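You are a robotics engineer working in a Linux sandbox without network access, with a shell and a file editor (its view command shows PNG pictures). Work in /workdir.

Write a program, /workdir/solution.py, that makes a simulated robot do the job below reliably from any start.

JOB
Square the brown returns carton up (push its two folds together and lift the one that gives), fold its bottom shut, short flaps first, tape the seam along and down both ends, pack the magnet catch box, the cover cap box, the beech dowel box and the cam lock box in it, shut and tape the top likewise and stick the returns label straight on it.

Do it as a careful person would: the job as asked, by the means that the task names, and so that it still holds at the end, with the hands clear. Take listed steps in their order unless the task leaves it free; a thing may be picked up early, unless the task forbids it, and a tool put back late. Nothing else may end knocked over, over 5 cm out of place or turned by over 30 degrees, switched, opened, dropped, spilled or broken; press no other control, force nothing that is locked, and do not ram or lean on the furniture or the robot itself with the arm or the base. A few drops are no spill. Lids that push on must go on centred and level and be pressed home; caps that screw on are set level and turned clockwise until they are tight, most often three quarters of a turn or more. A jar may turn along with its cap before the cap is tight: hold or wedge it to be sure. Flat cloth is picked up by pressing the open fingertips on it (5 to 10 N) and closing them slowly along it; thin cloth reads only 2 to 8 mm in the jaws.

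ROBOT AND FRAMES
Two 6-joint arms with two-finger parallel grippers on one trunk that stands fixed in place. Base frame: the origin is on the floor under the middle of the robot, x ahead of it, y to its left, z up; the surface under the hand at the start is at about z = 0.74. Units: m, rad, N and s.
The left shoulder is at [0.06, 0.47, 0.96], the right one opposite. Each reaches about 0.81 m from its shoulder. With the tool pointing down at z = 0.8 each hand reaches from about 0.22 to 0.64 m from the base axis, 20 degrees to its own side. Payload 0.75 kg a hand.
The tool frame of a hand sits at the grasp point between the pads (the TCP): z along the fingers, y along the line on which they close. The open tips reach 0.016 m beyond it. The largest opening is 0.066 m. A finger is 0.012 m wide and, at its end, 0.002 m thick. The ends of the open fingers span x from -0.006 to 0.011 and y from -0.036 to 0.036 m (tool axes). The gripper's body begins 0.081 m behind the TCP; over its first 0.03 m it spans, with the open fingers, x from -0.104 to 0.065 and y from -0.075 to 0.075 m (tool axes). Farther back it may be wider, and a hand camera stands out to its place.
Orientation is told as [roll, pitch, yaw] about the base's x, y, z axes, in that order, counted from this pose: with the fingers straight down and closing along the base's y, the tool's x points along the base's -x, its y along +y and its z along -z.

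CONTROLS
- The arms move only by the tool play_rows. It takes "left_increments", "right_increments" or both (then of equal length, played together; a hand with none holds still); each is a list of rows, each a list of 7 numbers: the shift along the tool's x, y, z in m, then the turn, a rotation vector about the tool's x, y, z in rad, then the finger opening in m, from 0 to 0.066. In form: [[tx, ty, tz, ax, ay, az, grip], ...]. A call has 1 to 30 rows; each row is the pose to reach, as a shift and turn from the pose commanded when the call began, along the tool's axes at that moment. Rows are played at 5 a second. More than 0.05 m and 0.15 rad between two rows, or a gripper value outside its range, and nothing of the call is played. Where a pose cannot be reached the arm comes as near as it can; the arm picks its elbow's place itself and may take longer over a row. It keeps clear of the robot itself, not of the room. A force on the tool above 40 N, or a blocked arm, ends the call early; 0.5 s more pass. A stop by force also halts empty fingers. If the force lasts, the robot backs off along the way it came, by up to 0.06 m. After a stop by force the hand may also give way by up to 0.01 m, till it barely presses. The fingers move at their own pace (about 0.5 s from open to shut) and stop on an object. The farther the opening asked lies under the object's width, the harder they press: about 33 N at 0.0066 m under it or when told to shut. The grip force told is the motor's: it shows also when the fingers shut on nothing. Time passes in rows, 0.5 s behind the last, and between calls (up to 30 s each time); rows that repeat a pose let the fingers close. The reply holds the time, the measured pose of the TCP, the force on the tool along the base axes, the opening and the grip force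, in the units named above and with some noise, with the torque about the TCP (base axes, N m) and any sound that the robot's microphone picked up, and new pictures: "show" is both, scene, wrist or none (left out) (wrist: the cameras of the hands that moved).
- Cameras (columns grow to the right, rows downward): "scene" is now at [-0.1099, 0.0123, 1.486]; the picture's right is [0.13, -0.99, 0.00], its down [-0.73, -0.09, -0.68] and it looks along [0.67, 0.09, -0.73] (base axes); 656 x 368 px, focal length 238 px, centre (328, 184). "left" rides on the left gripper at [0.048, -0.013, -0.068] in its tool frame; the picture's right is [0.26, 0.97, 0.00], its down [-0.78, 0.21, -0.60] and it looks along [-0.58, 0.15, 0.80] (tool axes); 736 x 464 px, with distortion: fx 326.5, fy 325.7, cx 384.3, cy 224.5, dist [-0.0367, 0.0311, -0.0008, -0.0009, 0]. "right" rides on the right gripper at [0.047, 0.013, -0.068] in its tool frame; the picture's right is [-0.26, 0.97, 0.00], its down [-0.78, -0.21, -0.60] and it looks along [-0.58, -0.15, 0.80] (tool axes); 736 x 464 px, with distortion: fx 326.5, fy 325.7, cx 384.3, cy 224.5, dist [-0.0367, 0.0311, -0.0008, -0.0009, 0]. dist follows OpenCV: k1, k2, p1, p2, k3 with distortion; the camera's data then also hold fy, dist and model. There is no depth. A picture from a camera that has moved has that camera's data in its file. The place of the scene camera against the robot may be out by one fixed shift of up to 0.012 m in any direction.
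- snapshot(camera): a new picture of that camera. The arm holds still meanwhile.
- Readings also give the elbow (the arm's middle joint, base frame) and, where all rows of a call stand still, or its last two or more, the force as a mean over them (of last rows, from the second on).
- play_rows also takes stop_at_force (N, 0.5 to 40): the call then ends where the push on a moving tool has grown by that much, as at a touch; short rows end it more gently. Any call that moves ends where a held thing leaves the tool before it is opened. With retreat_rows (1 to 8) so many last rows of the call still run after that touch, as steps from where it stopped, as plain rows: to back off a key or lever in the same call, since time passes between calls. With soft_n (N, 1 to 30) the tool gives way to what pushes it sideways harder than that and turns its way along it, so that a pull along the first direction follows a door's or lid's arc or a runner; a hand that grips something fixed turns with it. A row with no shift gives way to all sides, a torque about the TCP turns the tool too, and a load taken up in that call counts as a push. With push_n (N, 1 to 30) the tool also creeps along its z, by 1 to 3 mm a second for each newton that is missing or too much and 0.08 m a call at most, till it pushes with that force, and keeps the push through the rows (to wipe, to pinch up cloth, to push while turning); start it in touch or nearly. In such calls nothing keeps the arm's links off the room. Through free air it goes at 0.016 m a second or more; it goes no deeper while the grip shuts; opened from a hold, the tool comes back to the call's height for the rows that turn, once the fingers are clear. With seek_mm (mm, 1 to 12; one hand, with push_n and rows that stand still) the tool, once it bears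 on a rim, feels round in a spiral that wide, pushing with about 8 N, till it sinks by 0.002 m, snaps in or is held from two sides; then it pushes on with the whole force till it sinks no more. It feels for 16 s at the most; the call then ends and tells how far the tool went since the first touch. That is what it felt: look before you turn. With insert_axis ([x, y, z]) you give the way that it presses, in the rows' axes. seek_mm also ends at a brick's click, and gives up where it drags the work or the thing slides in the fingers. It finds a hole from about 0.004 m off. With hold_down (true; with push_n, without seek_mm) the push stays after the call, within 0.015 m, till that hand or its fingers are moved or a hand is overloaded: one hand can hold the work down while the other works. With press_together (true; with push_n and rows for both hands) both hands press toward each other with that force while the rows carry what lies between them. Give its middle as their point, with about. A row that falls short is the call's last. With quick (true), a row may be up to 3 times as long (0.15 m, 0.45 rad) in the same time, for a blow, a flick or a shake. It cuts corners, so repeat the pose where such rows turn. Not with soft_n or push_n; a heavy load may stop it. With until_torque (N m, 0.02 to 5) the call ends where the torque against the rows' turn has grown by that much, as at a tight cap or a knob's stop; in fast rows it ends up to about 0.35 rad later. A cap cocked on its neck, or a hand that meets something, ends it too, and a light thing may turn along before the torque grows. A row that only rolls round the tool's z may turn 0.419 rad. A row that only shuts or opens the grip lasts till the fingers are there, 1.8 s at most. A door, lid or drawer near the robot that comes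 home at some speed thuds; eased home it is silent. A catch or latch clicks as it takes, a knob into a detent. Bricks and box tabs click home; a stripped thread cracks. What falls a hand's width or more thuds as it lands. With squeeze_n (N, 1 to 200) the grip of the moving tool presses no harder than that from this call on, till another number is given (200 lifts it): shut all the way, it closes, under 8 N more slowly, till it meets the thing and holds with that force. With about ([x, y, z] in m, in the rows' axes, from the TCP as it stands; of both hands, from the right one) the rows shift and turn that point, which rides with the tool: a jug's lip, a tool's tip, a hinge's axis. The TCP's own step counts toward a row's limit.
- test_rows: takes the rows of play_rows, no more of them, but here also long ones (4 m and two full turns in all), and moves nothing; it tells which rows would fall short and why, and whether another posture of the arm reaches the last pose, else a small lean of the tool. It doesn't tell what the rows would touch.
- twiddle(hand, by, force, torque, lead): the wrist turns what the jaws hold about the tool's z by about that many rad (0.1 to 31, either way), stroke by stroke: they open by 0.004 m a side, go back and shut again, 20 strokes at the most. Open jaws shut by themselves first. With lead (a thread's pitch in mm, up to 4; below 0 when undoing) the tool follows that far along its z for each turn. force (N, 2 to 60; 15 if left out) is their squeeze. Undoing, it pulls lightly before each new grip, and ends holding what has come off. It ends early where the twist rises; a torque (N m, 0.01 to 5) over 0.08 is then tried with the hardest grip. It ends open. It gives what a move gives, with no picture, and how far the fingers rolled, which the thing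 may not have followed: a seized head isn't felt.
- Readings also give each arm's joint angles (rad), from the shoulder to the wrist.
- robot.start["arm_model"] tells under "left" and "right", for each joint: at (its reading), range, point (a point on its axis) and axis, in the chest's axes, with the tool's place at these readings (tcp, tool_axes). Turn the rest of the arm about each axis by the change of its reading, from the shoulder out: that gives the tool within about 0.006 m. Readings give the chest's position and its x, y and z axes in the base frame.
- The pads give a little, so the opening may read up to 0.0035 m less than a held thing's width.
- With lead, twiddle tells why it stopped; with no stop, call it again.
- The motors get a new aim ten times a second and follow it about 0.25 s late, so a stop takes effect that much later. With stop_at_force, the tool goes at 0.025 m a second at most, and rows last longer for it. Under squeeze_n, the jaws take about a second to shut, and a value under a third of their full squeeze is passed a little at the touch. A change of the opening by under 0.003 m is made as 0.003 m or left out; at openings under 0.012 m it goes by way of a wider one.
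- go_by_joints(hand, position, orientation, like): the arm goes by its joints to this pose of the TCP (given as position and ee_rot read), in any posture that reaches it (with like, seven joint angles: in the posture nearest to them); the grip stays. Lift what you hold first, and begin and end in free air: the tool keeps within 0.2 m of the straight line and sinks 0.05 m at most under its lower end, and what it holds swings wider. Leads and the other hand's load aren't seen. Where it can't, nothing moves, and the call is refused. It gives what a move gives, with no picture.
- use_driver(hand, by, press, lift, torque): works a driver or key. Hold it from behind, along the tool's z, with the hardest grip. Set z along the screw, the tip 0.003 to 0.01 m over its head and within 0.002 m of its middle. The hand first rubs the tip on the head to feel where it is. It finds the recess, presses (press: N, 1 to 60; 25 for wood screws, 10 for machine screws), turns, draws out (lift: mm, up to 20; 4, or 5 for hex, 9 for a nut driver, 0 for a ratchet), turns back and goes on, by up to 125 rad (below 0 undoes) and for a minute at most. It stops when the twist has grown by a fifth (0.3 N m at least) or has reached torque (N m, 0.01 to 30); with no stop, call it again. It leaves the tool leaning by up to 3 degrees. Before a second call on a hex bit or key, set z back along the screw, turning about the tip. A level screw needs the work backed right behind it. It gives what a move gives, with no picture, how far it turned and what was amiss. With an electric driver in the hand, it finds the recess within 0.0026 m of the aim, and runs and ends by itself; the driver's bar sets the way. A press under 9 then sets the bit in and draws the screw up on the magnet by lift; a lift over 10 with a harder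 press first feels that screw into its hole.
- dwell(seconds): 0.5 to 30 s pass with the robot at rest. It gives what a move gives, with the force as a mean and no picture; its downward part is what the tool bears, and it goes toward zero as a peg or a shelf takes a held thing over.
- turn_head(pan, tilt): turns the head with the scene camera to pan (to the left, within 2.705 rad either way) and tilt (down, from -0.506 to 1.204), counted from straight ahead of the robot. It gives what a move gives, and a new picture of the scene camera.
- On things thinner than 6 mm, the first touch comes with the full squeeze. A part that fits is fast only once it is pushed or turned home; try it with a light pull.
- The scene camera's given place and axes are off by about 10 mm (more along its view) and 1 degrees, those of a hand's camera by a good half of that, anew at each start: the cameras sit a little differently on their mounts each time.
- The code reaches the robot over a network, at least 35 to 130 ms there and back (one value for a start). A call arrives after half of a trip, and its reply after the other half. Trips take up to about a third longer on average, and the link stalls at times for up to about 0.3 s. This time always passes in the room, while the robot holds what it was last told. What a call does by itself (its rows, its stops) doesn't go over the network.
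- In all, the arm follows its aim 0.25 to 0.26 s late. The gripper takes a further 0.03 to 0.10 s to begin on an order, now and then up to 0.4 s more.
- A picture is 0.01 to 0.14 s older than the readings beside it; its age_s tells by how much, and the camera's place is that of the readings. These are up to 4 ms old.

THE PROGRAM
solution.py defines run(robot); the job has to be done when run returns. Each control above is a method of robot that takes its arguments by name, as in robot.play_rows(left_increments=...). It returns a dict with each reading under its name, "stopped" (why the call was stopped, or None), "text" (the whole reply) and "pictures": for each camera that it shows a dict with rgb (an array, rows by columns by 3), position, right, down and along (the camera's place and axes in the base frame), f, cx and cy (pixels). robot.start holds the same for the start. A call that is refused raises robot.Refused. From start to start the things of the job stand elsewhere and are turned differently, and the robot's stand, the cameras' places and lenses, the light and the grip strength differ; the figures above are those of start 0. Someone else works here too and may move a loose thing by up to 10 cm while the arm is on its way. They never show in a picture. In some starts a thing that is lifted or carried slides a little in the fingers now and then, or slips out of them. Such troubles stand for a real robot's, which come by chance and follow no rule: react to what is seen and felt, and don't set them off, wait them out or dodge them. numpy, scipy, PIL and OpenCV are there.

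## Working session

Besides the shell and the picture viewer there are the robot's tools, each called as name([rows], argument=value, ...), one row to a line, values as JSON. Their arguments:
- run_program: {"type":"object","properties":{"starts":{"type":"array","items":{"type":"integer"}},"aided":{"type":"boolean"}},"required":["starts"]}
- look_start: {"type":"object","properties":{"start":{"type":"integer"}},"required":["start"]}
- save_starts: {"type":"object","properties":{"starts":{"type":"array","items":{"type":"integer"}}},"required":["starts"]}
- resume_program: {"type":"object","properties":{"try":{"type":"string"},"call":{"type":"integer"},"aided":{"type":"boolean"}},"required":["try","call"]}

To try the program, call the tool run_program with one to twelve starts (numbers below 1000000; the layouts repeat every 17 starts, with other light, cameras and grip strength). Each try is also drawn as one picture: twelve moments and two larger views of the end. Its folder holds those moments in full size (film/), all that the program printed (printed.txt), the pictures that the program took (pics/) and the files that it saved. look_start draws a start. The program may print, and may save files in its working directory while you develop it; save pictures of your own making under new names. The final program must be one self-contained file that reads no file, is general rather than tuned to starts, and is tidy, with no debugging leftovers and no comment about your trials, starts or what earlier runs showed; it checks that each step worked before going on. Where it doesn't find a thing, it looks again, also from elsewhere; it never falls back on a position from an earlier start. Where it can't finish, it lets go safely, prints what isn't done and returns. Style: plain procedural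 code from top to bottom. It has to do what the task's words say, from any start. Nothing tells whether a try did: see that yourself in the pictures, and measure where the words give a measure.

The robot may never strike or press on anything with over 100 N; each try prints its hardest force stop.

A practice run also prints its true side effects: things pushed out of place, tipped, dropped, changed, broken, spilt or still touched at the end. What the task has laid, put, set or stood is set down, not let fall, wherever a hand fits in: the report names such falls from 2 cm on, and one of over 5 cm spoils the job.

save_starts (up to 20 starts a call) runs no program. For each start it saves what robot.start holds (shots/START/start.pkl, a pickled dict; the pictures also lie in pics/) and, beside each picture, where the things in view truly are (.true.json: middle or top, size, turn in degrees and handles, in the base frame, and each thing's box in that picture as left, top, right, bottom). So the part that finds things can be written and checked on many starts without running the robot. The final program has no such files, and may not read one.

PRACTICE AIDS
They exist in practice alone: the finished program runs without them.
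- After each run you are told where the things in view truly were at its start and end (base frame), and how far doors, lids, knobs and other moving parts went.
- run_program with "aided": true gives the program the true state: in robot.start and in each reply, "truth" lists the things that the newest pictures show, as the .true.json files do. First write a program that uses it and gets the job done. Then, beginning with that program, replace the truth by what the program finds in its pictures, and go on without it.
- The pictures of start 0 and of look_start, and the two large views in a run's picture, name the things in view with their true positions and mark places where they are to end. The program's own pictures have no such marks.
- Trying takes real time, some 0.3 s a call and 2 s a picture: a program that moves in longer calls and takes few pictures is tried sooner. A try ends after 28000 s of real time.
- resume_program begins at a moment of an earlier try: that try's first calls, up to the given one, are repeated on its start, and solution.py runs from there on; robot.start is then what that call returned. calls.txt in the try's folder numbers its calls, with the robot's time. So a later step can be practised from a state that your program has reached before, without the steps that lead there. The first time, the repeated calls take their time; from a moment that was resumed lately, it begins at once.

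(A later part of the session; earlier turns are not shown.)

```bash
cd /workdir && ls && ls src dev runs && wc -l src/*.py
```

```text
dev
pics
runs
shots
solution.py
src
start0
dev:
build.py
camerr.py
ctl.py
e1.py
e2.py
e3.py
e4.py
e5.py
e6.py
err2.py
err3.py
errmodel.py
geo.py
kin.py
kp.py
lay.py
lg
lib.py
lib0.py
m0.png
m1.png
m2.png
mont.py
pnp.py
pnp_0.pkl
pnp_3.pkl
t_cal.py
v.png
v2.png
x1.py
x2.py
x3.py
x4.py
x5.py
x6.py
x7.py
x8.py
y1.py

runs:
002_start1
003_start0
004_start0
005_start0
006_start0
007_start0
008_start0
008_start3
009_start0
010_start3
010_start8
011_start3
012_start3
013_start3
014_start3
015_start3
016_start3
017_start3
018_start3
019_start3
020_start3
021_start3
022_start3
023_start3
024_start3
025_start3
026_start3
027_start3
028_start3
029_start3
030_start3
031_start3
032_start3

src:
a_core.py
b_see.py
c_room.py
dev_tools.py
e_fold.py
  326 src/a_core.py
  249 src/b_see.py
   90 src/c_room.py
  115 src/dev_tools.py
  112 src/e_fold.py
  892 total
```

```bash
cd /workdir && cat src/a_core.py
```

```text
"""Squares up, packs, tapes and labels the returns carton with two arms.

Poses are 4 x 4 matrices in the base frame; lengths are in metres and angles in degrees, joint angles in radians.
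"""
import math
from types import SimpleNamespace

import cv2
import numpy as np
from scipy.ndimage import map_coordinates
from scipy.spatial.transform import Rotation

X, Y, Z = np.eye(3)
TABLE = 0.74


class Trouble(Exception):
    """A step could not be done."""


# ---------------------------------------------------------------- geometry

def vec(*values):
    return np.array(values, float)


def unit(v):
    return np.asarray(v, float) / np.linalg.norm(v)


def pose(position, axes=np.eye(3)):
    T = np.eye(4)
    T[:3, :3], T[:3, 3] = axes, position
    return T


def shift(x=0.0, y=0.0, z=0.0):
    return pose((x, y, z))


def spin(axis, degrees):
    return pose((0, 0, 0), cv2.Rodrigues(unit(axis) * math.radians(degrees))[0])


def nudge(twist):
    """The pose of a shift and a rotation vector, given as six numbers."""
    return pose(twist[:3], cv2.Rodrigues(np.array(twist[3:6], float))[0])


def twist_of(T):
    return np.r_[T[:3, 3], Rotation.from_matrix(T[:3, :3]).as_rotvec()]


def inverse(T):
    return pose(-T[:3, :3].T @ T[:3, 3], T[:3, :3].T)


def put(T, points):
    return np.asarray(points, float) @ T[:3, :3].T + T[:3, 3]


def blend(A, B, part):
    return A @ nudge(twist_of(inverse(A) @ B) * part)


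def on_table(x, y, yaw):
    return shift(x, y, TABLE) @ spin(Z, yaw)


def yaw_of(T):
    return math.degrees(math.atan2(T[1, 0], T[0, 0]))


def wrap(degrees, period=360.0):
    return (degrees + period / 2) % period - period / 2


def solve(misfit, sizes, tolerance, rounds=1):
    """The unknowns, of about these sizes, that make the misfits least, and the weights of that finding.

    Misfits well over the tolerance count little.
    """
    x = np.zeros(len(sizes))
    for _ in range(rounds):
        here = misfit(x * sizes)
        slope = np.column_stack([(misfit((x + step) * sizes) - here) / 1e-3 for step in 1e-3 * np.eye(len(x))])
        change = np.zeros(len(x))
        for ease in (4, 2, 1, 1, 1, 1):
            trust = 1 / (1 + ((here + slope @ change) / (ease * tolerance)) ** 2)
            weights = slope.T @ (slope * trust[:, None]) + np.eye(len(x))
            change = -np.linalg.solve(weights, slope.T @ (trust * here) + x)
        x += change
    return x * sizes, weights / np.outer(sizes, sizes)


# ---------------------------------------------------------------- the arms

UPPER_ARM = vec(0.0595, 0.0, 0.3)
FOREARM, HAND, TIP = 0.3, 0.2, 0.016
OPEN = 0.066
JOINT_LOW = vec(-3.054, -1.815, 0.035, -3.054, -1.832, -3.054)
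JOINT_HIGH = vec(3.054, 1.221, 3.106, 3.054, 2.199, 3.054)
STIFFNESS = vec(160.0, 120.0, 230.0, 100.0, 100.0, 20.0)
DOWN = spin(Y, 180)


def new_arm(name, side):
    return SimpleNamespace(name=name, side=side, shoulder=vec(0.06, 0.47 * side, 0.96), error=np.zeros(15),
                           grip=OPEN, push=np.zeros(3), load=(0.0, np.zeros(3)), drag=np.zeros(6), trim=np.zeros(6))


LEFT, RIGHT = new_arm("left", 1), new_arm("right", -1)
ARMS = (LEFT, RIGHT)
JOB = SimpleNamespace(robot=None)


def chain(arm, q):
    """A point on each joint's axis, the axes, and the tool's pose as the motors would read it at joint angles q."""
    R, p = np.eye(3), arm.shoulder
    points, axes = [], []
    for joint, link in enumerate((0 * Z, UPPER_ARM, FOREARM * Z, 0 * Z, 0 * Z, HAND * Z)):
        axis = Y if joint in (1, 2, 4) else -arm.side * Z
        points.append(p)
        axes.append(R @ axis)
        R = R @ cv2.Rodrigues(axis * q[joint])[0]
        p = p + R @ link
    return np.array(points), np.array(axes), pose(p, R)


def tool_at(arm, q, error=None):
    """Where the tool truly is at readings q. The error holds six joint offsets, a shoulder shift and a camera twist."""
    error = arm.error if error is None else error
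    return pose(error[6:9]) @ chain(arm, q + error[:6])[2]


def postures(arm, T):
    """The readings, for both ways of bending the wrist, at which the tool truly has pose T."""
    wrist = T[:3, 3] - HAND * T[:3, 2] - arm.shoulder - arm.error[6:9]
    upper, crook = np.linalg.norm(UPPER_ARM), math.atan2(UPPER_ARM[0], UPPER_ARM[2])
    cosine = (wrist @ wrist - upper ** 2 - FOREARM ** 2) / (2 * upper * FOREARM)
    if abs(cosine) > 1:
        return []
    waist, bend = math.atan2(wrist[1], wrist[0]), math.acos(cosine)
    lean = (math.atan2(math.hypot(wrist[0], wrist[1]), wrist[2])
            - math.atan2(FOREARM * math.sin(bend), upper + FOREARM * math.cos(bend)))
    M = (cv2.Rodrigues(Z * waist)[0] @ cv2.Rodrigues(Y * (lean + bend))[0]).T @ T[:3, :3]
    found = []
    for way in (1, -1):
        roll, twirl = math.atan2(way * M[1, 2], way * M[0, 2]), math.atan2(way * M[2, 1], -way * M[2, 0])
        pitch = way * math.acos(np.clip(M[2, 2], -1, 1))
        found.append(vec(-arm.side * waist, lean - crook, bend + crook, -arm.side * roll, pitch, -arm.side * twirl)
                     - arm.error[:6])
    return found


def leeway(q):
    """How far the joints are from their limits and the elbow from being stretched."""
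    return min(np.min(q - JOINT_LOW), np.min(JOINT_HIGH - q), q[2] - 0.35)


def posture_near(arm, T, near):
    found = postures(arm, T)
    return min(found, key=lambda q: np.abs(q - near).sum()) if found else None


def best_posture(arm, poses):
    """The leeway and the first posture of the best way to pass through the poses without flipping the wrist."""
    best = (-math.inf, None)
    for first in postures(arm, poses[0]):
        q, room = first, leeway(first)
        for T in poses[1:]:
            following = posture_near(arm, T, q)
            if following is None or np.abs(following - q).max() > 2.0:
                room = -math.inf
                break
            q, room = following, min(room, leeway(following))
        if min(room, 0.3) > min(best[0], 0.3):
            best = (room, first)
    return best


def lag(arm, q):
    """By how much the command has to lead readings q against gravity, joint friction and the wanted push."""
    points, axes, T = chain(arm, q)
    shoulder, elbow, wrist = points[0], points[2], points[3]
    masses = ((1, 0.8, 0.2 * shoulder + 0.8 * elbow), (2, 0.8, 0.4 * elbow + 0.6 * wrist),
              (4, 0.75, wrist + 0.07 * T[:3, 2]), (5, 0.1, put(T, (-0.08, 0, -0.125))))

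    def torque(force, point):
        return np.sum(axes * np.cross(point - points, force), axis=1)

    weight = sum(torque(-9.8 * mass * Z, point)[1] for _, mass, point in masses)
    sag = vec(0, -0.0035 - 0.00275 * weight, -0.0055, 0, 0, 0)
    friction = vec(0.0035, 0.0075 + 0.00155 * abs(weight), 0.0095, 0.006, 0.006, 0.006)
    effort = torque(arm.push, T[:3, 3]) + torque(9.8 * arm.load[0] * Z, put(T, arm.load[1]))
    return sag + 0.9 * friction * arm.drag + effort / STIFFNESS + arm.trim


def take(reply):
    """Notes the readings of a reply."""
    for arm in ARMS:
        arm.q = np.delete(np.array(reply[arm.name + "_joint angles"], float), 2)
        arm.pose = tool_at(arm, arm.q)
        arm.force = np.array(reply[arm.name + "_force"], float)
        arm.torque = np.array(reply[arm.name + "_torque"], float)  #D
        arm.width = reply[arm.name + "_gripper_width"]
    return reply


def rest_where_it_is(arm):
    arm.trim, arm.drag, arm.push = np.zeros(6), np.zeros(6), np.zeros(3)
    arm.aim, arm.goal, arm.sent = arm.q, arm.pose, chain(arm, arm.q + lag(arm, arm.q))[2]


def commands_for(arm, poses, push):
    """The commanded poses that bring the tool through the poses, while its push changes evenly to the given one."""
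    commands, first_push = [], arm.push
    for count, T in enumerate(poses, 1):
        q = posture_near(arm, T, arm.aim)
        if q is None or leeway(q) < 0 or np.abs(q - arm.aim).max() > 1.0:
            raise Trouble(f"the {arm.name} arm cannot reach {T[:3, 3].round(3)}")
        arm.drag = np.clip(arm.drag + (q - arm.aim) / 0.0015, -1, 1)
        arm.trim = arm.trim * np.exp(-np.abs(q - arm.aim).max() / 0.3)
        arm.push = first_push + (push - first_push) * count / len(poses)
        arm.aim, arm.goal = q, T
        commands.append(chain(arm, q + lag(arm, q))[2])
    return commands


def send(arms, tracks, **options):
    """Plays one list of commanded poses for each arm, with rows put in where a step is too long."""
    rows, last = [], [arm.sent for arm in arms]
    for row in zip(*tracks):
        steps = [twist_of(inverse(A) @ B) for A, B in zip(last, row)]
        parts = max(int(max(np.linalg.norm(s[:3]) / 0.048, np.linalg.norm(s[3:]) / 0.145)) + 1 for s in steps)
        rows += [[blend(A, B, k / parts) for A, B in zip(last, row)] for k in range(1, parts + 1)]
        last = row
    for first in range(0, len(rows), 30):
        batch = rows[first:first + 30]
        increments = {arm.name + "_increments": [[*map(float, twist_of(inverse(arm.sent) @ row[k])), float(arm.grip)]
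                                                 for row in batch] for k, arm in enumerate(arms)}
        reply = take(JOB.robot.play_rows(**increments, **options))
        for arm, T in zip(arms, batch[-1]):
            arm.sent = T
        trace(arms, reply)  #D
        if reply["stopped"]:
            for arm in arms:
                rest_where_it_is(arm)
            raise Trouble(reply["stopped"])


def glide(*legs, speed=0.12, **options):
    """Moves the arms together. Each leg is (arm, poses) or (arm, poses, push), with equally many poses."""
    arms = [leg[0] for leg in legs]
    tracks, last = [[] for _ in legs], [arm.goal for arm in arms]
    for row in zip(*(leg[1] for leg in legs)):
        steps = [twist_of(inverse(A) @ B) for A, B in zip(last, row)]
        length = max(max(np.linalg.norm(s[:3]), 0.2 * np.linalg.norm(s[3:])) for s in steps)
        parts = max(1, math.ceil(length / (0.2 * speed) - 0.01))
        for track, A, B in zip(tracks, last, row):
            track += [blend(A, B, k / parts) for k in range(1, parts + 1)]
        last = row
    pushes = [leg[2] if len(leg) > 2 else leg[0].push for leg in legs]
    send(arms, [commands_for(*each) for each in zip(arms, tracks, pushes)], **options)


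def move(arm, *poses, speed=0.12, push=None, **options):
    glide((arm, poses, arm.push if push is None else push), speed=speed, **options)


def set_grip(arm, opening, **options):
    arm.grip = opening
    send([arm], [[arm.sent]], **options)


def miss(arm):
    """From the tool's goal to where it is."""
    return arm.pose[:3, 3] - arm.goal[:3, 3]


def settle(*arms, within=0.001):
    """Trims the commands of arms in free air until their tools are at their goals."""
    for _ in range(3):
        off = [arm for arm in arms if np.linalg.norm(miss(arm)) > within or np.abs(arm.aim - arm.q).max() > 0.012]
        if not off:
            return
        for arm in off:
            wanting = arm.aim - arm.q
            arm.drag = np.where(np.abs(wanting) > 0.0012, np.sign(wanting), arm.drag)
            arm.trim = arm.trim + np.where(np.abs(wanting) > 0.0012, 0.6 * wanting, 0)
        glide(*((arm, [arm.goal]) for arm in off))


def swing(arm, T, posture=None):
    """Goes to a pose in free air by the joints, which may flip the wrist."""
    q = best_posture(arm, [T])[1] if posture is None else posture
    if q is None or leeway(q) < 0:
        raise Trouble(f"the {arm.name} arm cannot reach {T[:3, 3].round(3)}")
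    arm.drag, arm.trim, arm.push = np.clip((q - arm.q) / 0.01, -1, 1), np.zeros(6), np.zeros(3)
    command = chain(arm, q + lag(arm, q))[2]
    angles = Rotation.from_matrix(command[:3, :3] @ DOWN[:3, :3].T).as_euler("xyz")
    reply = take(JOB.robot.go_by_joints(hand=arm.name, position=command[:3, 3].tolist(), orientation=angles.tolist(),
                                        like=np.insert(q, 2, 0.0).tolist()))
    arm.aim, arm.goal, arm.sent = q, T, command
    trace([arm], reply)  #D
    if reply["stopped"]:
        rest_where_it_is(arm)
        raise Trouble(f"the {arm.name} arm was stopped on its way")


def fingers(tips, heading, lean, roll=0.0):
    """The pose with the fingertips at a place, leaning from straight down toward a heading.

    With no roll the fingers are side by side and the small camera is under them.
    """
    return pose(tips) @ spin(Z, heading) @ spin(Y, -lean) @ DOWN @ spin(Z, roll) @ shift(z=-TIP)


def parked(arm):
    return fingers((0.27, 0.42 * arm.side, 1.06), -20 * arm.side, 20)


def park(*arms):
    for arm in arms:
        swing(arm, parked(arm))
```

```bash
cd /workdir && cat src/c_room.py src/e_fold.py src/dev_tools.py dev/y1.py
```

```text
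# ---------------------------------------------------------------- room to move

def block(frame, low, high):
    """A box between two corners given in a frame."""
    low, high = np.asarray(low, float), np.asarray(high, float)
    return inverse(frame @ pose((low + high) / 2)), np.abs(high - low) / 2


def corners(low, high, count=2):
    return np.stack(np.meshgrid(*np.linspace(low, high, count).T, indexing="ij"), -1).reshape(-1, 3)


def distance(points, blocks):
    """From each point to the nearest of the blocks; negative inside."""
    nearest = np.full(len(points), np.inf)
    for frame, half in blocks:
        beyond = np.abs(put(frame, points)) - half
        nearest = np.minimum(nearest, np.linalg.norm(np.maximum(beyond, 0), axis=1) + np.minimum(beyond.max(axis=1), 0))
    return nearest


# The rail, the motor, the wrist and the two cameras, in the tool's frame.
HAND_PARTS = [((-0.022, -0.075, -0.105), (0.022, 0.075, -0.081)), ((-0.03, -0.03, -0.14), (0.03, 0.03, -0.105)),
              ((-0.03, -0.03, -0.23), (0.03, 0.03, -0.14)), ((-0.104, -0.025, -0.145), (-0.03, 0.025, -0.105)),
              ((0.03, -0.03, -0.095), (0.065, 0.03, -0.07))]
HAND_POINTS = np.concatenate([corners(low, high, 3) for low, high in HAND_PARTS])
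FURNITURE = [block(np.eye(4), (0.0, -2.0, 0.0), (2.0, 2.0, TABLE)), block(np.eye(4), (-1.0, -2.0, 0.0), (0.2, 2.0, 0.81)),
             block(np.eye(4), (0.67, -0.3, 0.0), (1.0, 0.3, 1.05))]


def arm_points(arm, q):
    """Points round the hand's body and the forearm, without the fingers."""
    joints, _, T = chain(arm, q + arm.error[:6])
    bone = np.linspace(joints[2], joints[3], 7)
    return np.concatenate([put(T, HAND_POINTS), (bone[:, None] + 0.035 * np.r_[np.eye(3), -np.eye(3)]).reshape(-1, 3)])


def hand_blocks(T):
    return [block(T, low, high) for low, high in HAND_PARTS]


def obstacles(*besides):
    return FURNITURE + [each for name, each in JOB.blocks.items() if name not in besides]


def merit(arm, poses, blocks, first=None):
    """How well the arm can pass through the poses, from 1 (with ease) to under 0 (not at all), and its first posture."""
    best = (-math.inf, None)
    for start in postures(arm, poses[0]) if first is None else [first]:
        q, worst = start, 1.0
        for T in poses:
            before, q = q, posture_near(arm, T, q)
            if q is None or np.abs(q - before).max() > 1.2:
                worst = -math.inf
                break
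            worst = min(worst, (leeway(q) - 0.03) / 0.3, (abs(q[4] + arm.error[4]) - 0.08) / 0.25)
            if worst > -1:
                worst = min(worst, (distance(arm_points(arm, q), blocks).min() - 0.003) / 0.025)
        best = max(best, (worst, start), key=lambda each: each[0])
    return best


def choose(arm, plans, blocks, what):
    """The plan, a list of poses, that the arm can follow best, and its first posture. Early plans are preferred."""
    best = (0.0, None, None)
    for plan in plans:
        score, posture = merit(arm, plan, blocks)
        if score > best[0] + 0.05 * (best[1] is not None):
            best = (score, plan, posture)
        if best[0] > 0.9:
            break
    log("   choose", arm.name, what, round(best[0], 2))  #D
    if best[1] is None:
        raise Trouble(f"the {arm.name} arm finds no way to {what}")
    return best[1:]


def raised(T, height):
    return shift(z=height) @ T


def go_above(arm, T, posture, height):
    """Swings to where the tool can come straight down to pose T and have the given posture there."""
    for z in np.linspace(0, height - T[2, 3], 6)[1:]:
        higher = posture_near(arm, raised(T, z), posture)
        if higher is None or leeway(higher) < 0.03 or np.abs(higher - posture).max() > 0.9:
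            break
        posture = higher
    swing(arm, tool_at(arm, posture), posture)

# ---------------------------------------------------------------- the carton

# A stand is a frame on the table under the carton's middle, with x along its length, toward the left hand.
LENGTH, WIDTH, CARD, FLAP = 0.21, 0.15, 0.004, 0.076
LONG_WALL, SHORT_WALL = 0.101, 0.094
UPRIGHT, LYING, UPSIDE_DOWN = 0, 90, 180
SEAM_HEADING = 135


def middle_height(roll):
    """The height of the carton's middle as it rests on the table, rolled about its length from upright."""
    up, across = math.cos(math.radians(roll)), abs(math.sin(math.radians(roll)))
    return across * (WIDTH / 2 + CARD) + abs(up) * (LONG_WALL / 2 + (CARD if up > 0 else FLAP))


def carton_at(stand, roll, lift=0.0):
    return stand @ shift(z=middle_height(roll) + lift) @ spin(X, roll)


def front_corner(point, heading, lean):
    """The leaning fingers' pose with the leading corners of their tips at a point."""
    return fingers(point, heading, lean) @ shift(x=0.006)


def break_open(flat, squeeze):
    """Pushes the flat carton's two folds together and lifts the right one, which gives."""
    def left(gap, height):
        return flat @ front_corner((0, LENGTH / 2 + gap, 0.005 + height), -90, 25)

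    def right(gap, height):
        return flat @ front_corner((-0.015, -LENGTH / 2 - WIDTH - gap, 0.006 + height), 90, 30)

    inward = flat[:3, 1]
    LEFT.grip, RIGHT.grip = OPEN, 0.015
    swing(LEFT, left(0.015, 0.08))
    swing(RIGHT, right(0.015, 0.08))
    glide((LEFT, [left(0.008, 0.03), left(0.006, 0)]), (RIGHT, [right(0.010, 0.03), right(0.006, 0)]), speed=0.06)
    glide((LEFT, [left(0, 0)], -3 * Z), (RIGHT, [right(0, 0)], -3 * Z), speed=0.02)
    glide((LEFT, [left(0, 0)] * 4, -4 * Z - 10 * inward), (RIGHT, [right(0, 0)] * 4, -3 * Z + 10 * inward))
    glide((LEFT, [left(0, 0)] * 3), (RIGHT, [right(0, 0.011)] * 3, 10 * inward), speed=0.03)
    glide((LEFT, [left(0, 0)] * 3, -5 * Z - squeeze * inward), (RIGHT, [right(0, 0.011)] * 3, squeeze * inward))
    glide((LEFT, [left(0, 0)]), (RIGHT, [right(-0.005, 0.045)]), speed=0.02)


def fold_grips(flat, angle, tilt, left_lean, right_lean):
    """Both hands' poses at the folds, with the carton opened to an angle and tilted up on its lower right edge."""
    edge = vec(0, -LENGTH / 2, CARD + 0.003)
    left = edge + LENGTH * spin(X, tilt)[:3, 1] + 0.002 * Z
    right = edge - WIDTH * spin(X, tilt - angle)[:3, 1] - 0.015 * X
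    return flat @ front_corner(left, -90, left_lean), flat @ front_corner(right, 90, right_lean)


# The opening angle, the tilt, the two hands' leans, the part of the way to the work place, and the squeeze.
SQUARING = [(18, 0, 25, 30, 0, 19), (35, 0.5, 25, 30, 0.05, 11), (60, 1, 30, 30, 0.55, 6), (85, 1, 42, 30, 1, 4),
            (105, 15, 50, 35, 1, 3), (137, 42, 60, 40, 1, 3.5), (105, 12, 50, 35, 1, 1.5), (90, 0, 44, 30, 1, 0)]


def square_up():
    """Opens the carton and presses it well past square, so that it springs back square."""
    flat = JOB.flat
    break_open(flat, 19)
    goal = on_table(*JOB.place, 10)
    for before, after in zip(SQUARING, SQUARING[1:]):
        grips = [fold_grips(blend(flat, goal, key[4]), *key[:4]) for key in np.linspace(before, after, 5)[1:]]
        along = after[5] * unit(put(grips[-1][0], TIP * Z) - put(grips[-1][1], TIP * Z))
        glide((LEFT, [grip[0] for grip in grips], -along), (RIGHT, [grip[1] for grip in grips], along), speed=0.06)
    away = [shift(*(0.02 * arm.side * goal[:3, 1] + 0.01 * Z)) @ arm.goal for arm in ARMS]
    glide(*((arm, [T]) for arm, T in zip(ARMS, away)), speed=0.05)
    glide((LEFT, [shift(y=0.03, z=0.15) @ away[0]]), (RIGHT, [raised(away[1], 0.06)]), speed=0.2)
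    JOB.stand, JOB.roll = goal @ spin(Z, 90), LYING


def clasp(arm, carton, spot, bearing, tilt, twirl):
    """The open fingertips on the short wall at the arm's end, the hand tilted off the wall's normal toward a bearing."""
    normal, toward = arm.side * X, spin(X, bearing)[:3, 2]
    sine, cosine = math.sin(math.radians(tilt)), math.cos(math.radians(tilt))
    rocked = math.copysign(0.006, tilt) * (toward * (1 - cosine) + normal * sine)
    z, x = -normal * cosine - toward * sine, toward * cosine - normal * sine
    tips = normal * (LENGTH / 2 + CARD) + spot + rocked
    return carton @ pose(tips, np.column_stack([x, np.cross(z, x), z])) @ spin(Z, twirl) @ shift(z=-TIP)


def turn_carton(stand, roll):
    """Takes the carton between both hands by its short walls and sets it down on a stand at another roll."""
    parts = np.linspace(0, 1, 13)
    rolls = JOB.roll + (roll - JOB.roll) * parts
    way = [carton_at(JOB.stand, JOB.roll)]
    way += [carton_at(blend(JOB.stand, stand, part), each, 0.02) for part, each in zip(parts, rolls)]
    way += [carton_at(stand, roll)]
    heights = [spin(X, -each)[:3, 2] for each in (JOB.roll, roll)]
    spot = np.clip(0.025 * sum(heights), (0, -0.025, -0.012), (0, 0.025, 0.012))
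    plans = []
    for arm in ARMS:
        options = [[clasp(arm, carton, spot, offset - (JOB.roll + roll) / 2, tilt, twirl) for carton in way]
                   for tilt in (35, 25, 45, 55) for offset in (0, 20, -20, 45, -45) for twirl in (0, 180)]
        options = [[shift(*(0.02 * arm.side * JOB.stand[:3, 0])) @ poses[0], *poses,
                    shift(*(0.02 * arm.side * stand[:3, 0])) @ poses[-1]] for poses in options]
        plans.append(choose(arm, options, obstacles("carton"), "turn the carton"))
    for arm, (poses, posture) in zip(ARMS, plans):
        arm.grip = OPEN
        go_above(arm, poses[0], posture, 1.02)
    glide(*((arm, poses[:1]) for arm, (poses, _) in zip(ARMS, plans)))
    glide(*((arm, poses[1:2]) for arm, (poses, _) in zip(ARMS, plans)), speed=0.03)
    glide(*((arm, poses[1:2] * 3, -8 * arm.side * JOB.stand[:3, 0]) for arm, (poses, _) in zip(ARMS, plans)))
    peek("clasp")  #D
    glide(*((arm, poses[2:-1], -8 * arm.side * stand[:3, 0]) for arm, (poses, _) in zip(ARMS, plans)), speed=0.08)
    peek("turned")  #D
    glide(*((arm, poses[-2:-1] * 3, 0 * X) for arm, (poses, _) in zip(ARMS, plans)))
    glide(*((arm, poses[-1:]) for arm, (poses, _) in zip(ARMS, plans)), speed=0.04)
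    glide(*((arm, [shift(*(0.03 * arm.side * stand[:3, 0] + 0.08 * Z)) @ arm.goal]) for arm in ARMS), speed=0.15)
    JOB.stand, JOB.roll = stand, roll

# ---------------------------------------------------------------- development only
import pickle, time, base64, zlib, traceback
DEV = SimpleNamespace(calls=0, truth=[], n=0, log=None, tag="", clock=0.0, quiet=False, rows=[], names=[])
def log(*a):
    if DEV.log is None: DEV.log = open("log.txt", "w")
    print(*a, file=DEV.log, flush=True)
class Counted:
    def __init__(s, robot): s._r = robot
    def __getattr__(s, name):
        a = getattr(s._r, name)
        if name in ("start", "Refused"): return a
        def call(**kw):
            DEV.calls += 1
            r = a(**kw)
            if isinstance(r, dict):
                if r.get("truth") and name == "snapshot": DEV.truth = r["truth"]
                DEV.clock = r.get("clock", DEV.clock)
            return r
        return call
def fmt(v, k=1, d=1): return "[" + " ".join("%.*f" % (d, x * k) for x in v) + "]"
def trace(arms, reply):
    extra = [l for l in reply["text"].split("\n") if l and not l.startswith(("left", "right", "clock", "chest", "head", "stops so", "truth", "pictures"))]
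    for arm in arms:
        e = twist_of(pose(-arm.goal[:3, 3]) @ arm.pose @ inverse(pose((0, 0, 0), arm.goal[:3, :3])))
        log("    %d %s p%s e%s r%s f%s w%.1f q%s" % (DEV.calls, arm.name[0], fmt(put(arm.pose, TIP * Z), 1, 3), fmt(e[:3], 1000), fmt(np.degrees(e[3:])), fmt(arm.force, 1, 0), arm.width * 1000, fmt(arm.q, 1, 1)))
        c = postures_as_read(arm, arm.sent) if postures(arm, pose(arm.error[6:9]) @ arm.sent) else arm.q
        DEV.rows.append((DEV.calls, arm.name, arm.q, arm.aim, c, arm.force, arm.torque, arm.drag.copy(), arm.push.copy(), arm.load))
    if extra or reply["stopped"]: log("    !!", reply["stopped"], "|".join(extra)[:700])
def angles(tr):
    K, phi, flaps = true_carton()
    where = "" if K is None else "K%s x%s z%s" % (fmt(K[:3, 3], 1, 3), fmt(K[:3, 0], 1, 2), fmt(K[:3, 2], 1, 2))
    return "%s phi=%.1f " % (where, phi) + " ".join("%s=%.0f" % kv for kv in sorted(flaps.items()) if abs(kv[1]) > 1.5)
def keep(view, name):
    DEV.n += 1
    file = "v%03d%s_%s" % (DEV.n, name[0], DEV.tag)
    with open(file + ".pkl", "wb") as f:
        v = dict(vars(view)); v["rgb"] = view.rgb.astype(np.uint8)
        pickle.dump({"view": v, "pic": v, "truth": DEV.truth, "arms": [dict(vars(a)) for a in ARMS], "job": {k: x for k, x in vars(JOB).items() if k != "robot"}}, f)
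    log(" ", file, "t=%.0f" % DEV.clock, angles(DEV.truth) if name == "scene" else "")
def peek(tag, arm=None):
    old, DEV.tag = DEV.tag, tag
    v = look(arm); DEV.tag = old
    return v
def true(name):
    for t in DEV.truth:
        if t["name"] in (name, ("brown returns carton " + name).strip()): return t
def true_carton():
    """Tube frame (x to the left wall, y to the back wall, z to the top), wall angle, flap angles."""
    w = true("left wall") or true("right wall")
    phi = w["now"] if w else (180 - true("back wall")["now"] if true("back wall") else 90)
    s = vec(-math.cos(math.radians(phi)), math.sin(math.radians(phi)), 0); n = vec(s[1], -s[0], 0)
    mid = {"front": (-0.075 * s, -Y, 0.0505), "back": (0.075 * s, Y, 0.0505), "left": (0.105 * X, n, 0.047), "right": (-0.105 * X, -n, 0.047)}
    A, B, flaps = [], [], {}
    for k, (c, out, h) in mid.items():
        t = true("" if k == "front" else k + " wall")
        if t and "centre" in t: A.append(c + 0.002 * out); B.append(t["centre"])
        for e, sg in (("top", 1), ("bottom", -1)):
            t = true("%s %s flap" % (k, e))
            if t:
                p = c + 0.002 * out + sg * h * Z; f = math.radians(t["now"]); flaps[k[0] + e[0]] = t["now"]
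                A += [p, p + 0.038 * (sg * math.cos(f) * Z - math.sin(f) * out)]; B += [t["pivot"], t["centre"]]
    if len(A) < 4: return None, phi, flaps
    A, B = np.array(A), np.array(B, float)
    u, _, vt = np.linalg.svd((B - B.mean(0)).T @ (A - A.mean(0))); R = u @ np.diag([1, 1, np.linalg.det(u @ vt)]) @ vt
    return pose(B.mean(0) - R @ A.mean(0), R), phi, flaps
def true_flat():
    K, phi, _ = true_carton()
    c = put(K, 0.075 * vec(math.cos(math.radians(phi)), -math.sin(math.radians(phi)), 0))
    return on_table(c[0], c[1], yaw_of(K) - 90)
def checkpoint(name):
    DEV.tag = name
    log("==", name, "call", DEV.calls, "t=%.0f" % DEV.clock, "real %.0f" % (time.time() - DEV.t0))
    with open("ck_%s.pkl" % name, "wb") as f:
        pickle.dump({"name": name, "calls": DEV.calls, "arms": [dict(vars(a)) for a in ARMS], "job": {k: v for k, v in vars(JOB).items() if k != "robot"}}, f)
def dev_run(robot, steps):
    DEV.t0 = time.time()
    robot = Counted(robot)
    names = [s.__name__ for s in steps]
    if RESUME:
        ck = pickle.loads(zlib.decompress(base64.b64decode(RESUME)))
        for a, d in zip(ARMS, ck["arms"]): vars(a).update(d)
        vars(JOB).update(ck["job"]); JOB.robot = robot; DEV.calls = ck["calls"]
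        steps = steps[names.index(FIRST or ck["name"]):]
    else:
        begin(robot)
    try:
        for s in steps:
            checkpoint(s.__name__)
            s()
            if s.__name__ == LAST: break
        checkpoint("end")
    except Exception:
        log(traceback.format_exc()); print(traceback.format_exc()[-600:])
    with open("rows.pkl", "wb") as f: pickle.dump(DEV.rows, f)
def spy(arm, eye, target, low=0.79):
    best = None
    for h in range(0, 360, 15):
        T = aiming(arm, np.array(eye, float), target, h) @ np.eye(4)
        for roll in range(0, 360, 15):
            T = aiming(arm, np.array(eye, float), target, h); room, q = best_posture(arm, [T])
            z = min(put(T, p)[2] for p in ((0, 0.04, 0.016), (0, -0.04, 0.016), (0, 0.075, -0.09), (0, -0.075, -0.09), (-0.104, 0, -0.12), (0, 0, -0.2)))
            if z > low and room > 0.05 and (best is None or min(room, 0.3) + z > best[0]): best = (min(room, 0.3) + z, T, q)
            break
    if best is None: raise Trouble("no spy pose")
    swing(arm, best[1], best[2])
def true_stand():
    K, phi, _ = true_carton()
    x = K[:3, 0] if JOB.stand[:3, 0] @ K[:3, 0] > 0 else -K[:3, 0]
    return on_table(K[0, 3], K[1, 3], math.degrees(math.atan2(x[1], x[0])))
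def true_things():
    JOB.blocks = getattr(JOB, "blocks", {})
    for name, key, top in (("label feeder", "feeder", 0.076), ("returns board", "board", 0.046), ("red tape gun", "gun", 0.058)):
        t = true(name)
        if t: s = t["size"]; JOB.blocks[key] = block(on_table(*t["centre"][:2], t["yaw"]), (-s[0] / 2, -s[1] / 2, 0), (s[0] / 2, s[1] / 2, top))
def square():
    peek("things"); true_things(); log(list(JOB.blocks))
    mid = put(JOB.flat, FLAT_MIDDLE); JOB.place = (0.38, float(np.clip(-0.06, mid[1] - 0.04, mid[1] + 0.05)))
    square_up(); park(LEFT, RIGHT); peek("squared"); true_things()
def stand_up():
    peek("s"); JOB.stand = true_stand()
    turn_carton(on_table(*JOB.place, SEAM_HEADING), UPSIDE_DOWN); peek("stood"); park(LEFT, RIGHT); peek("stood")
def run(robot): dev_run(robot, [calibrate, square, stand_up])
```

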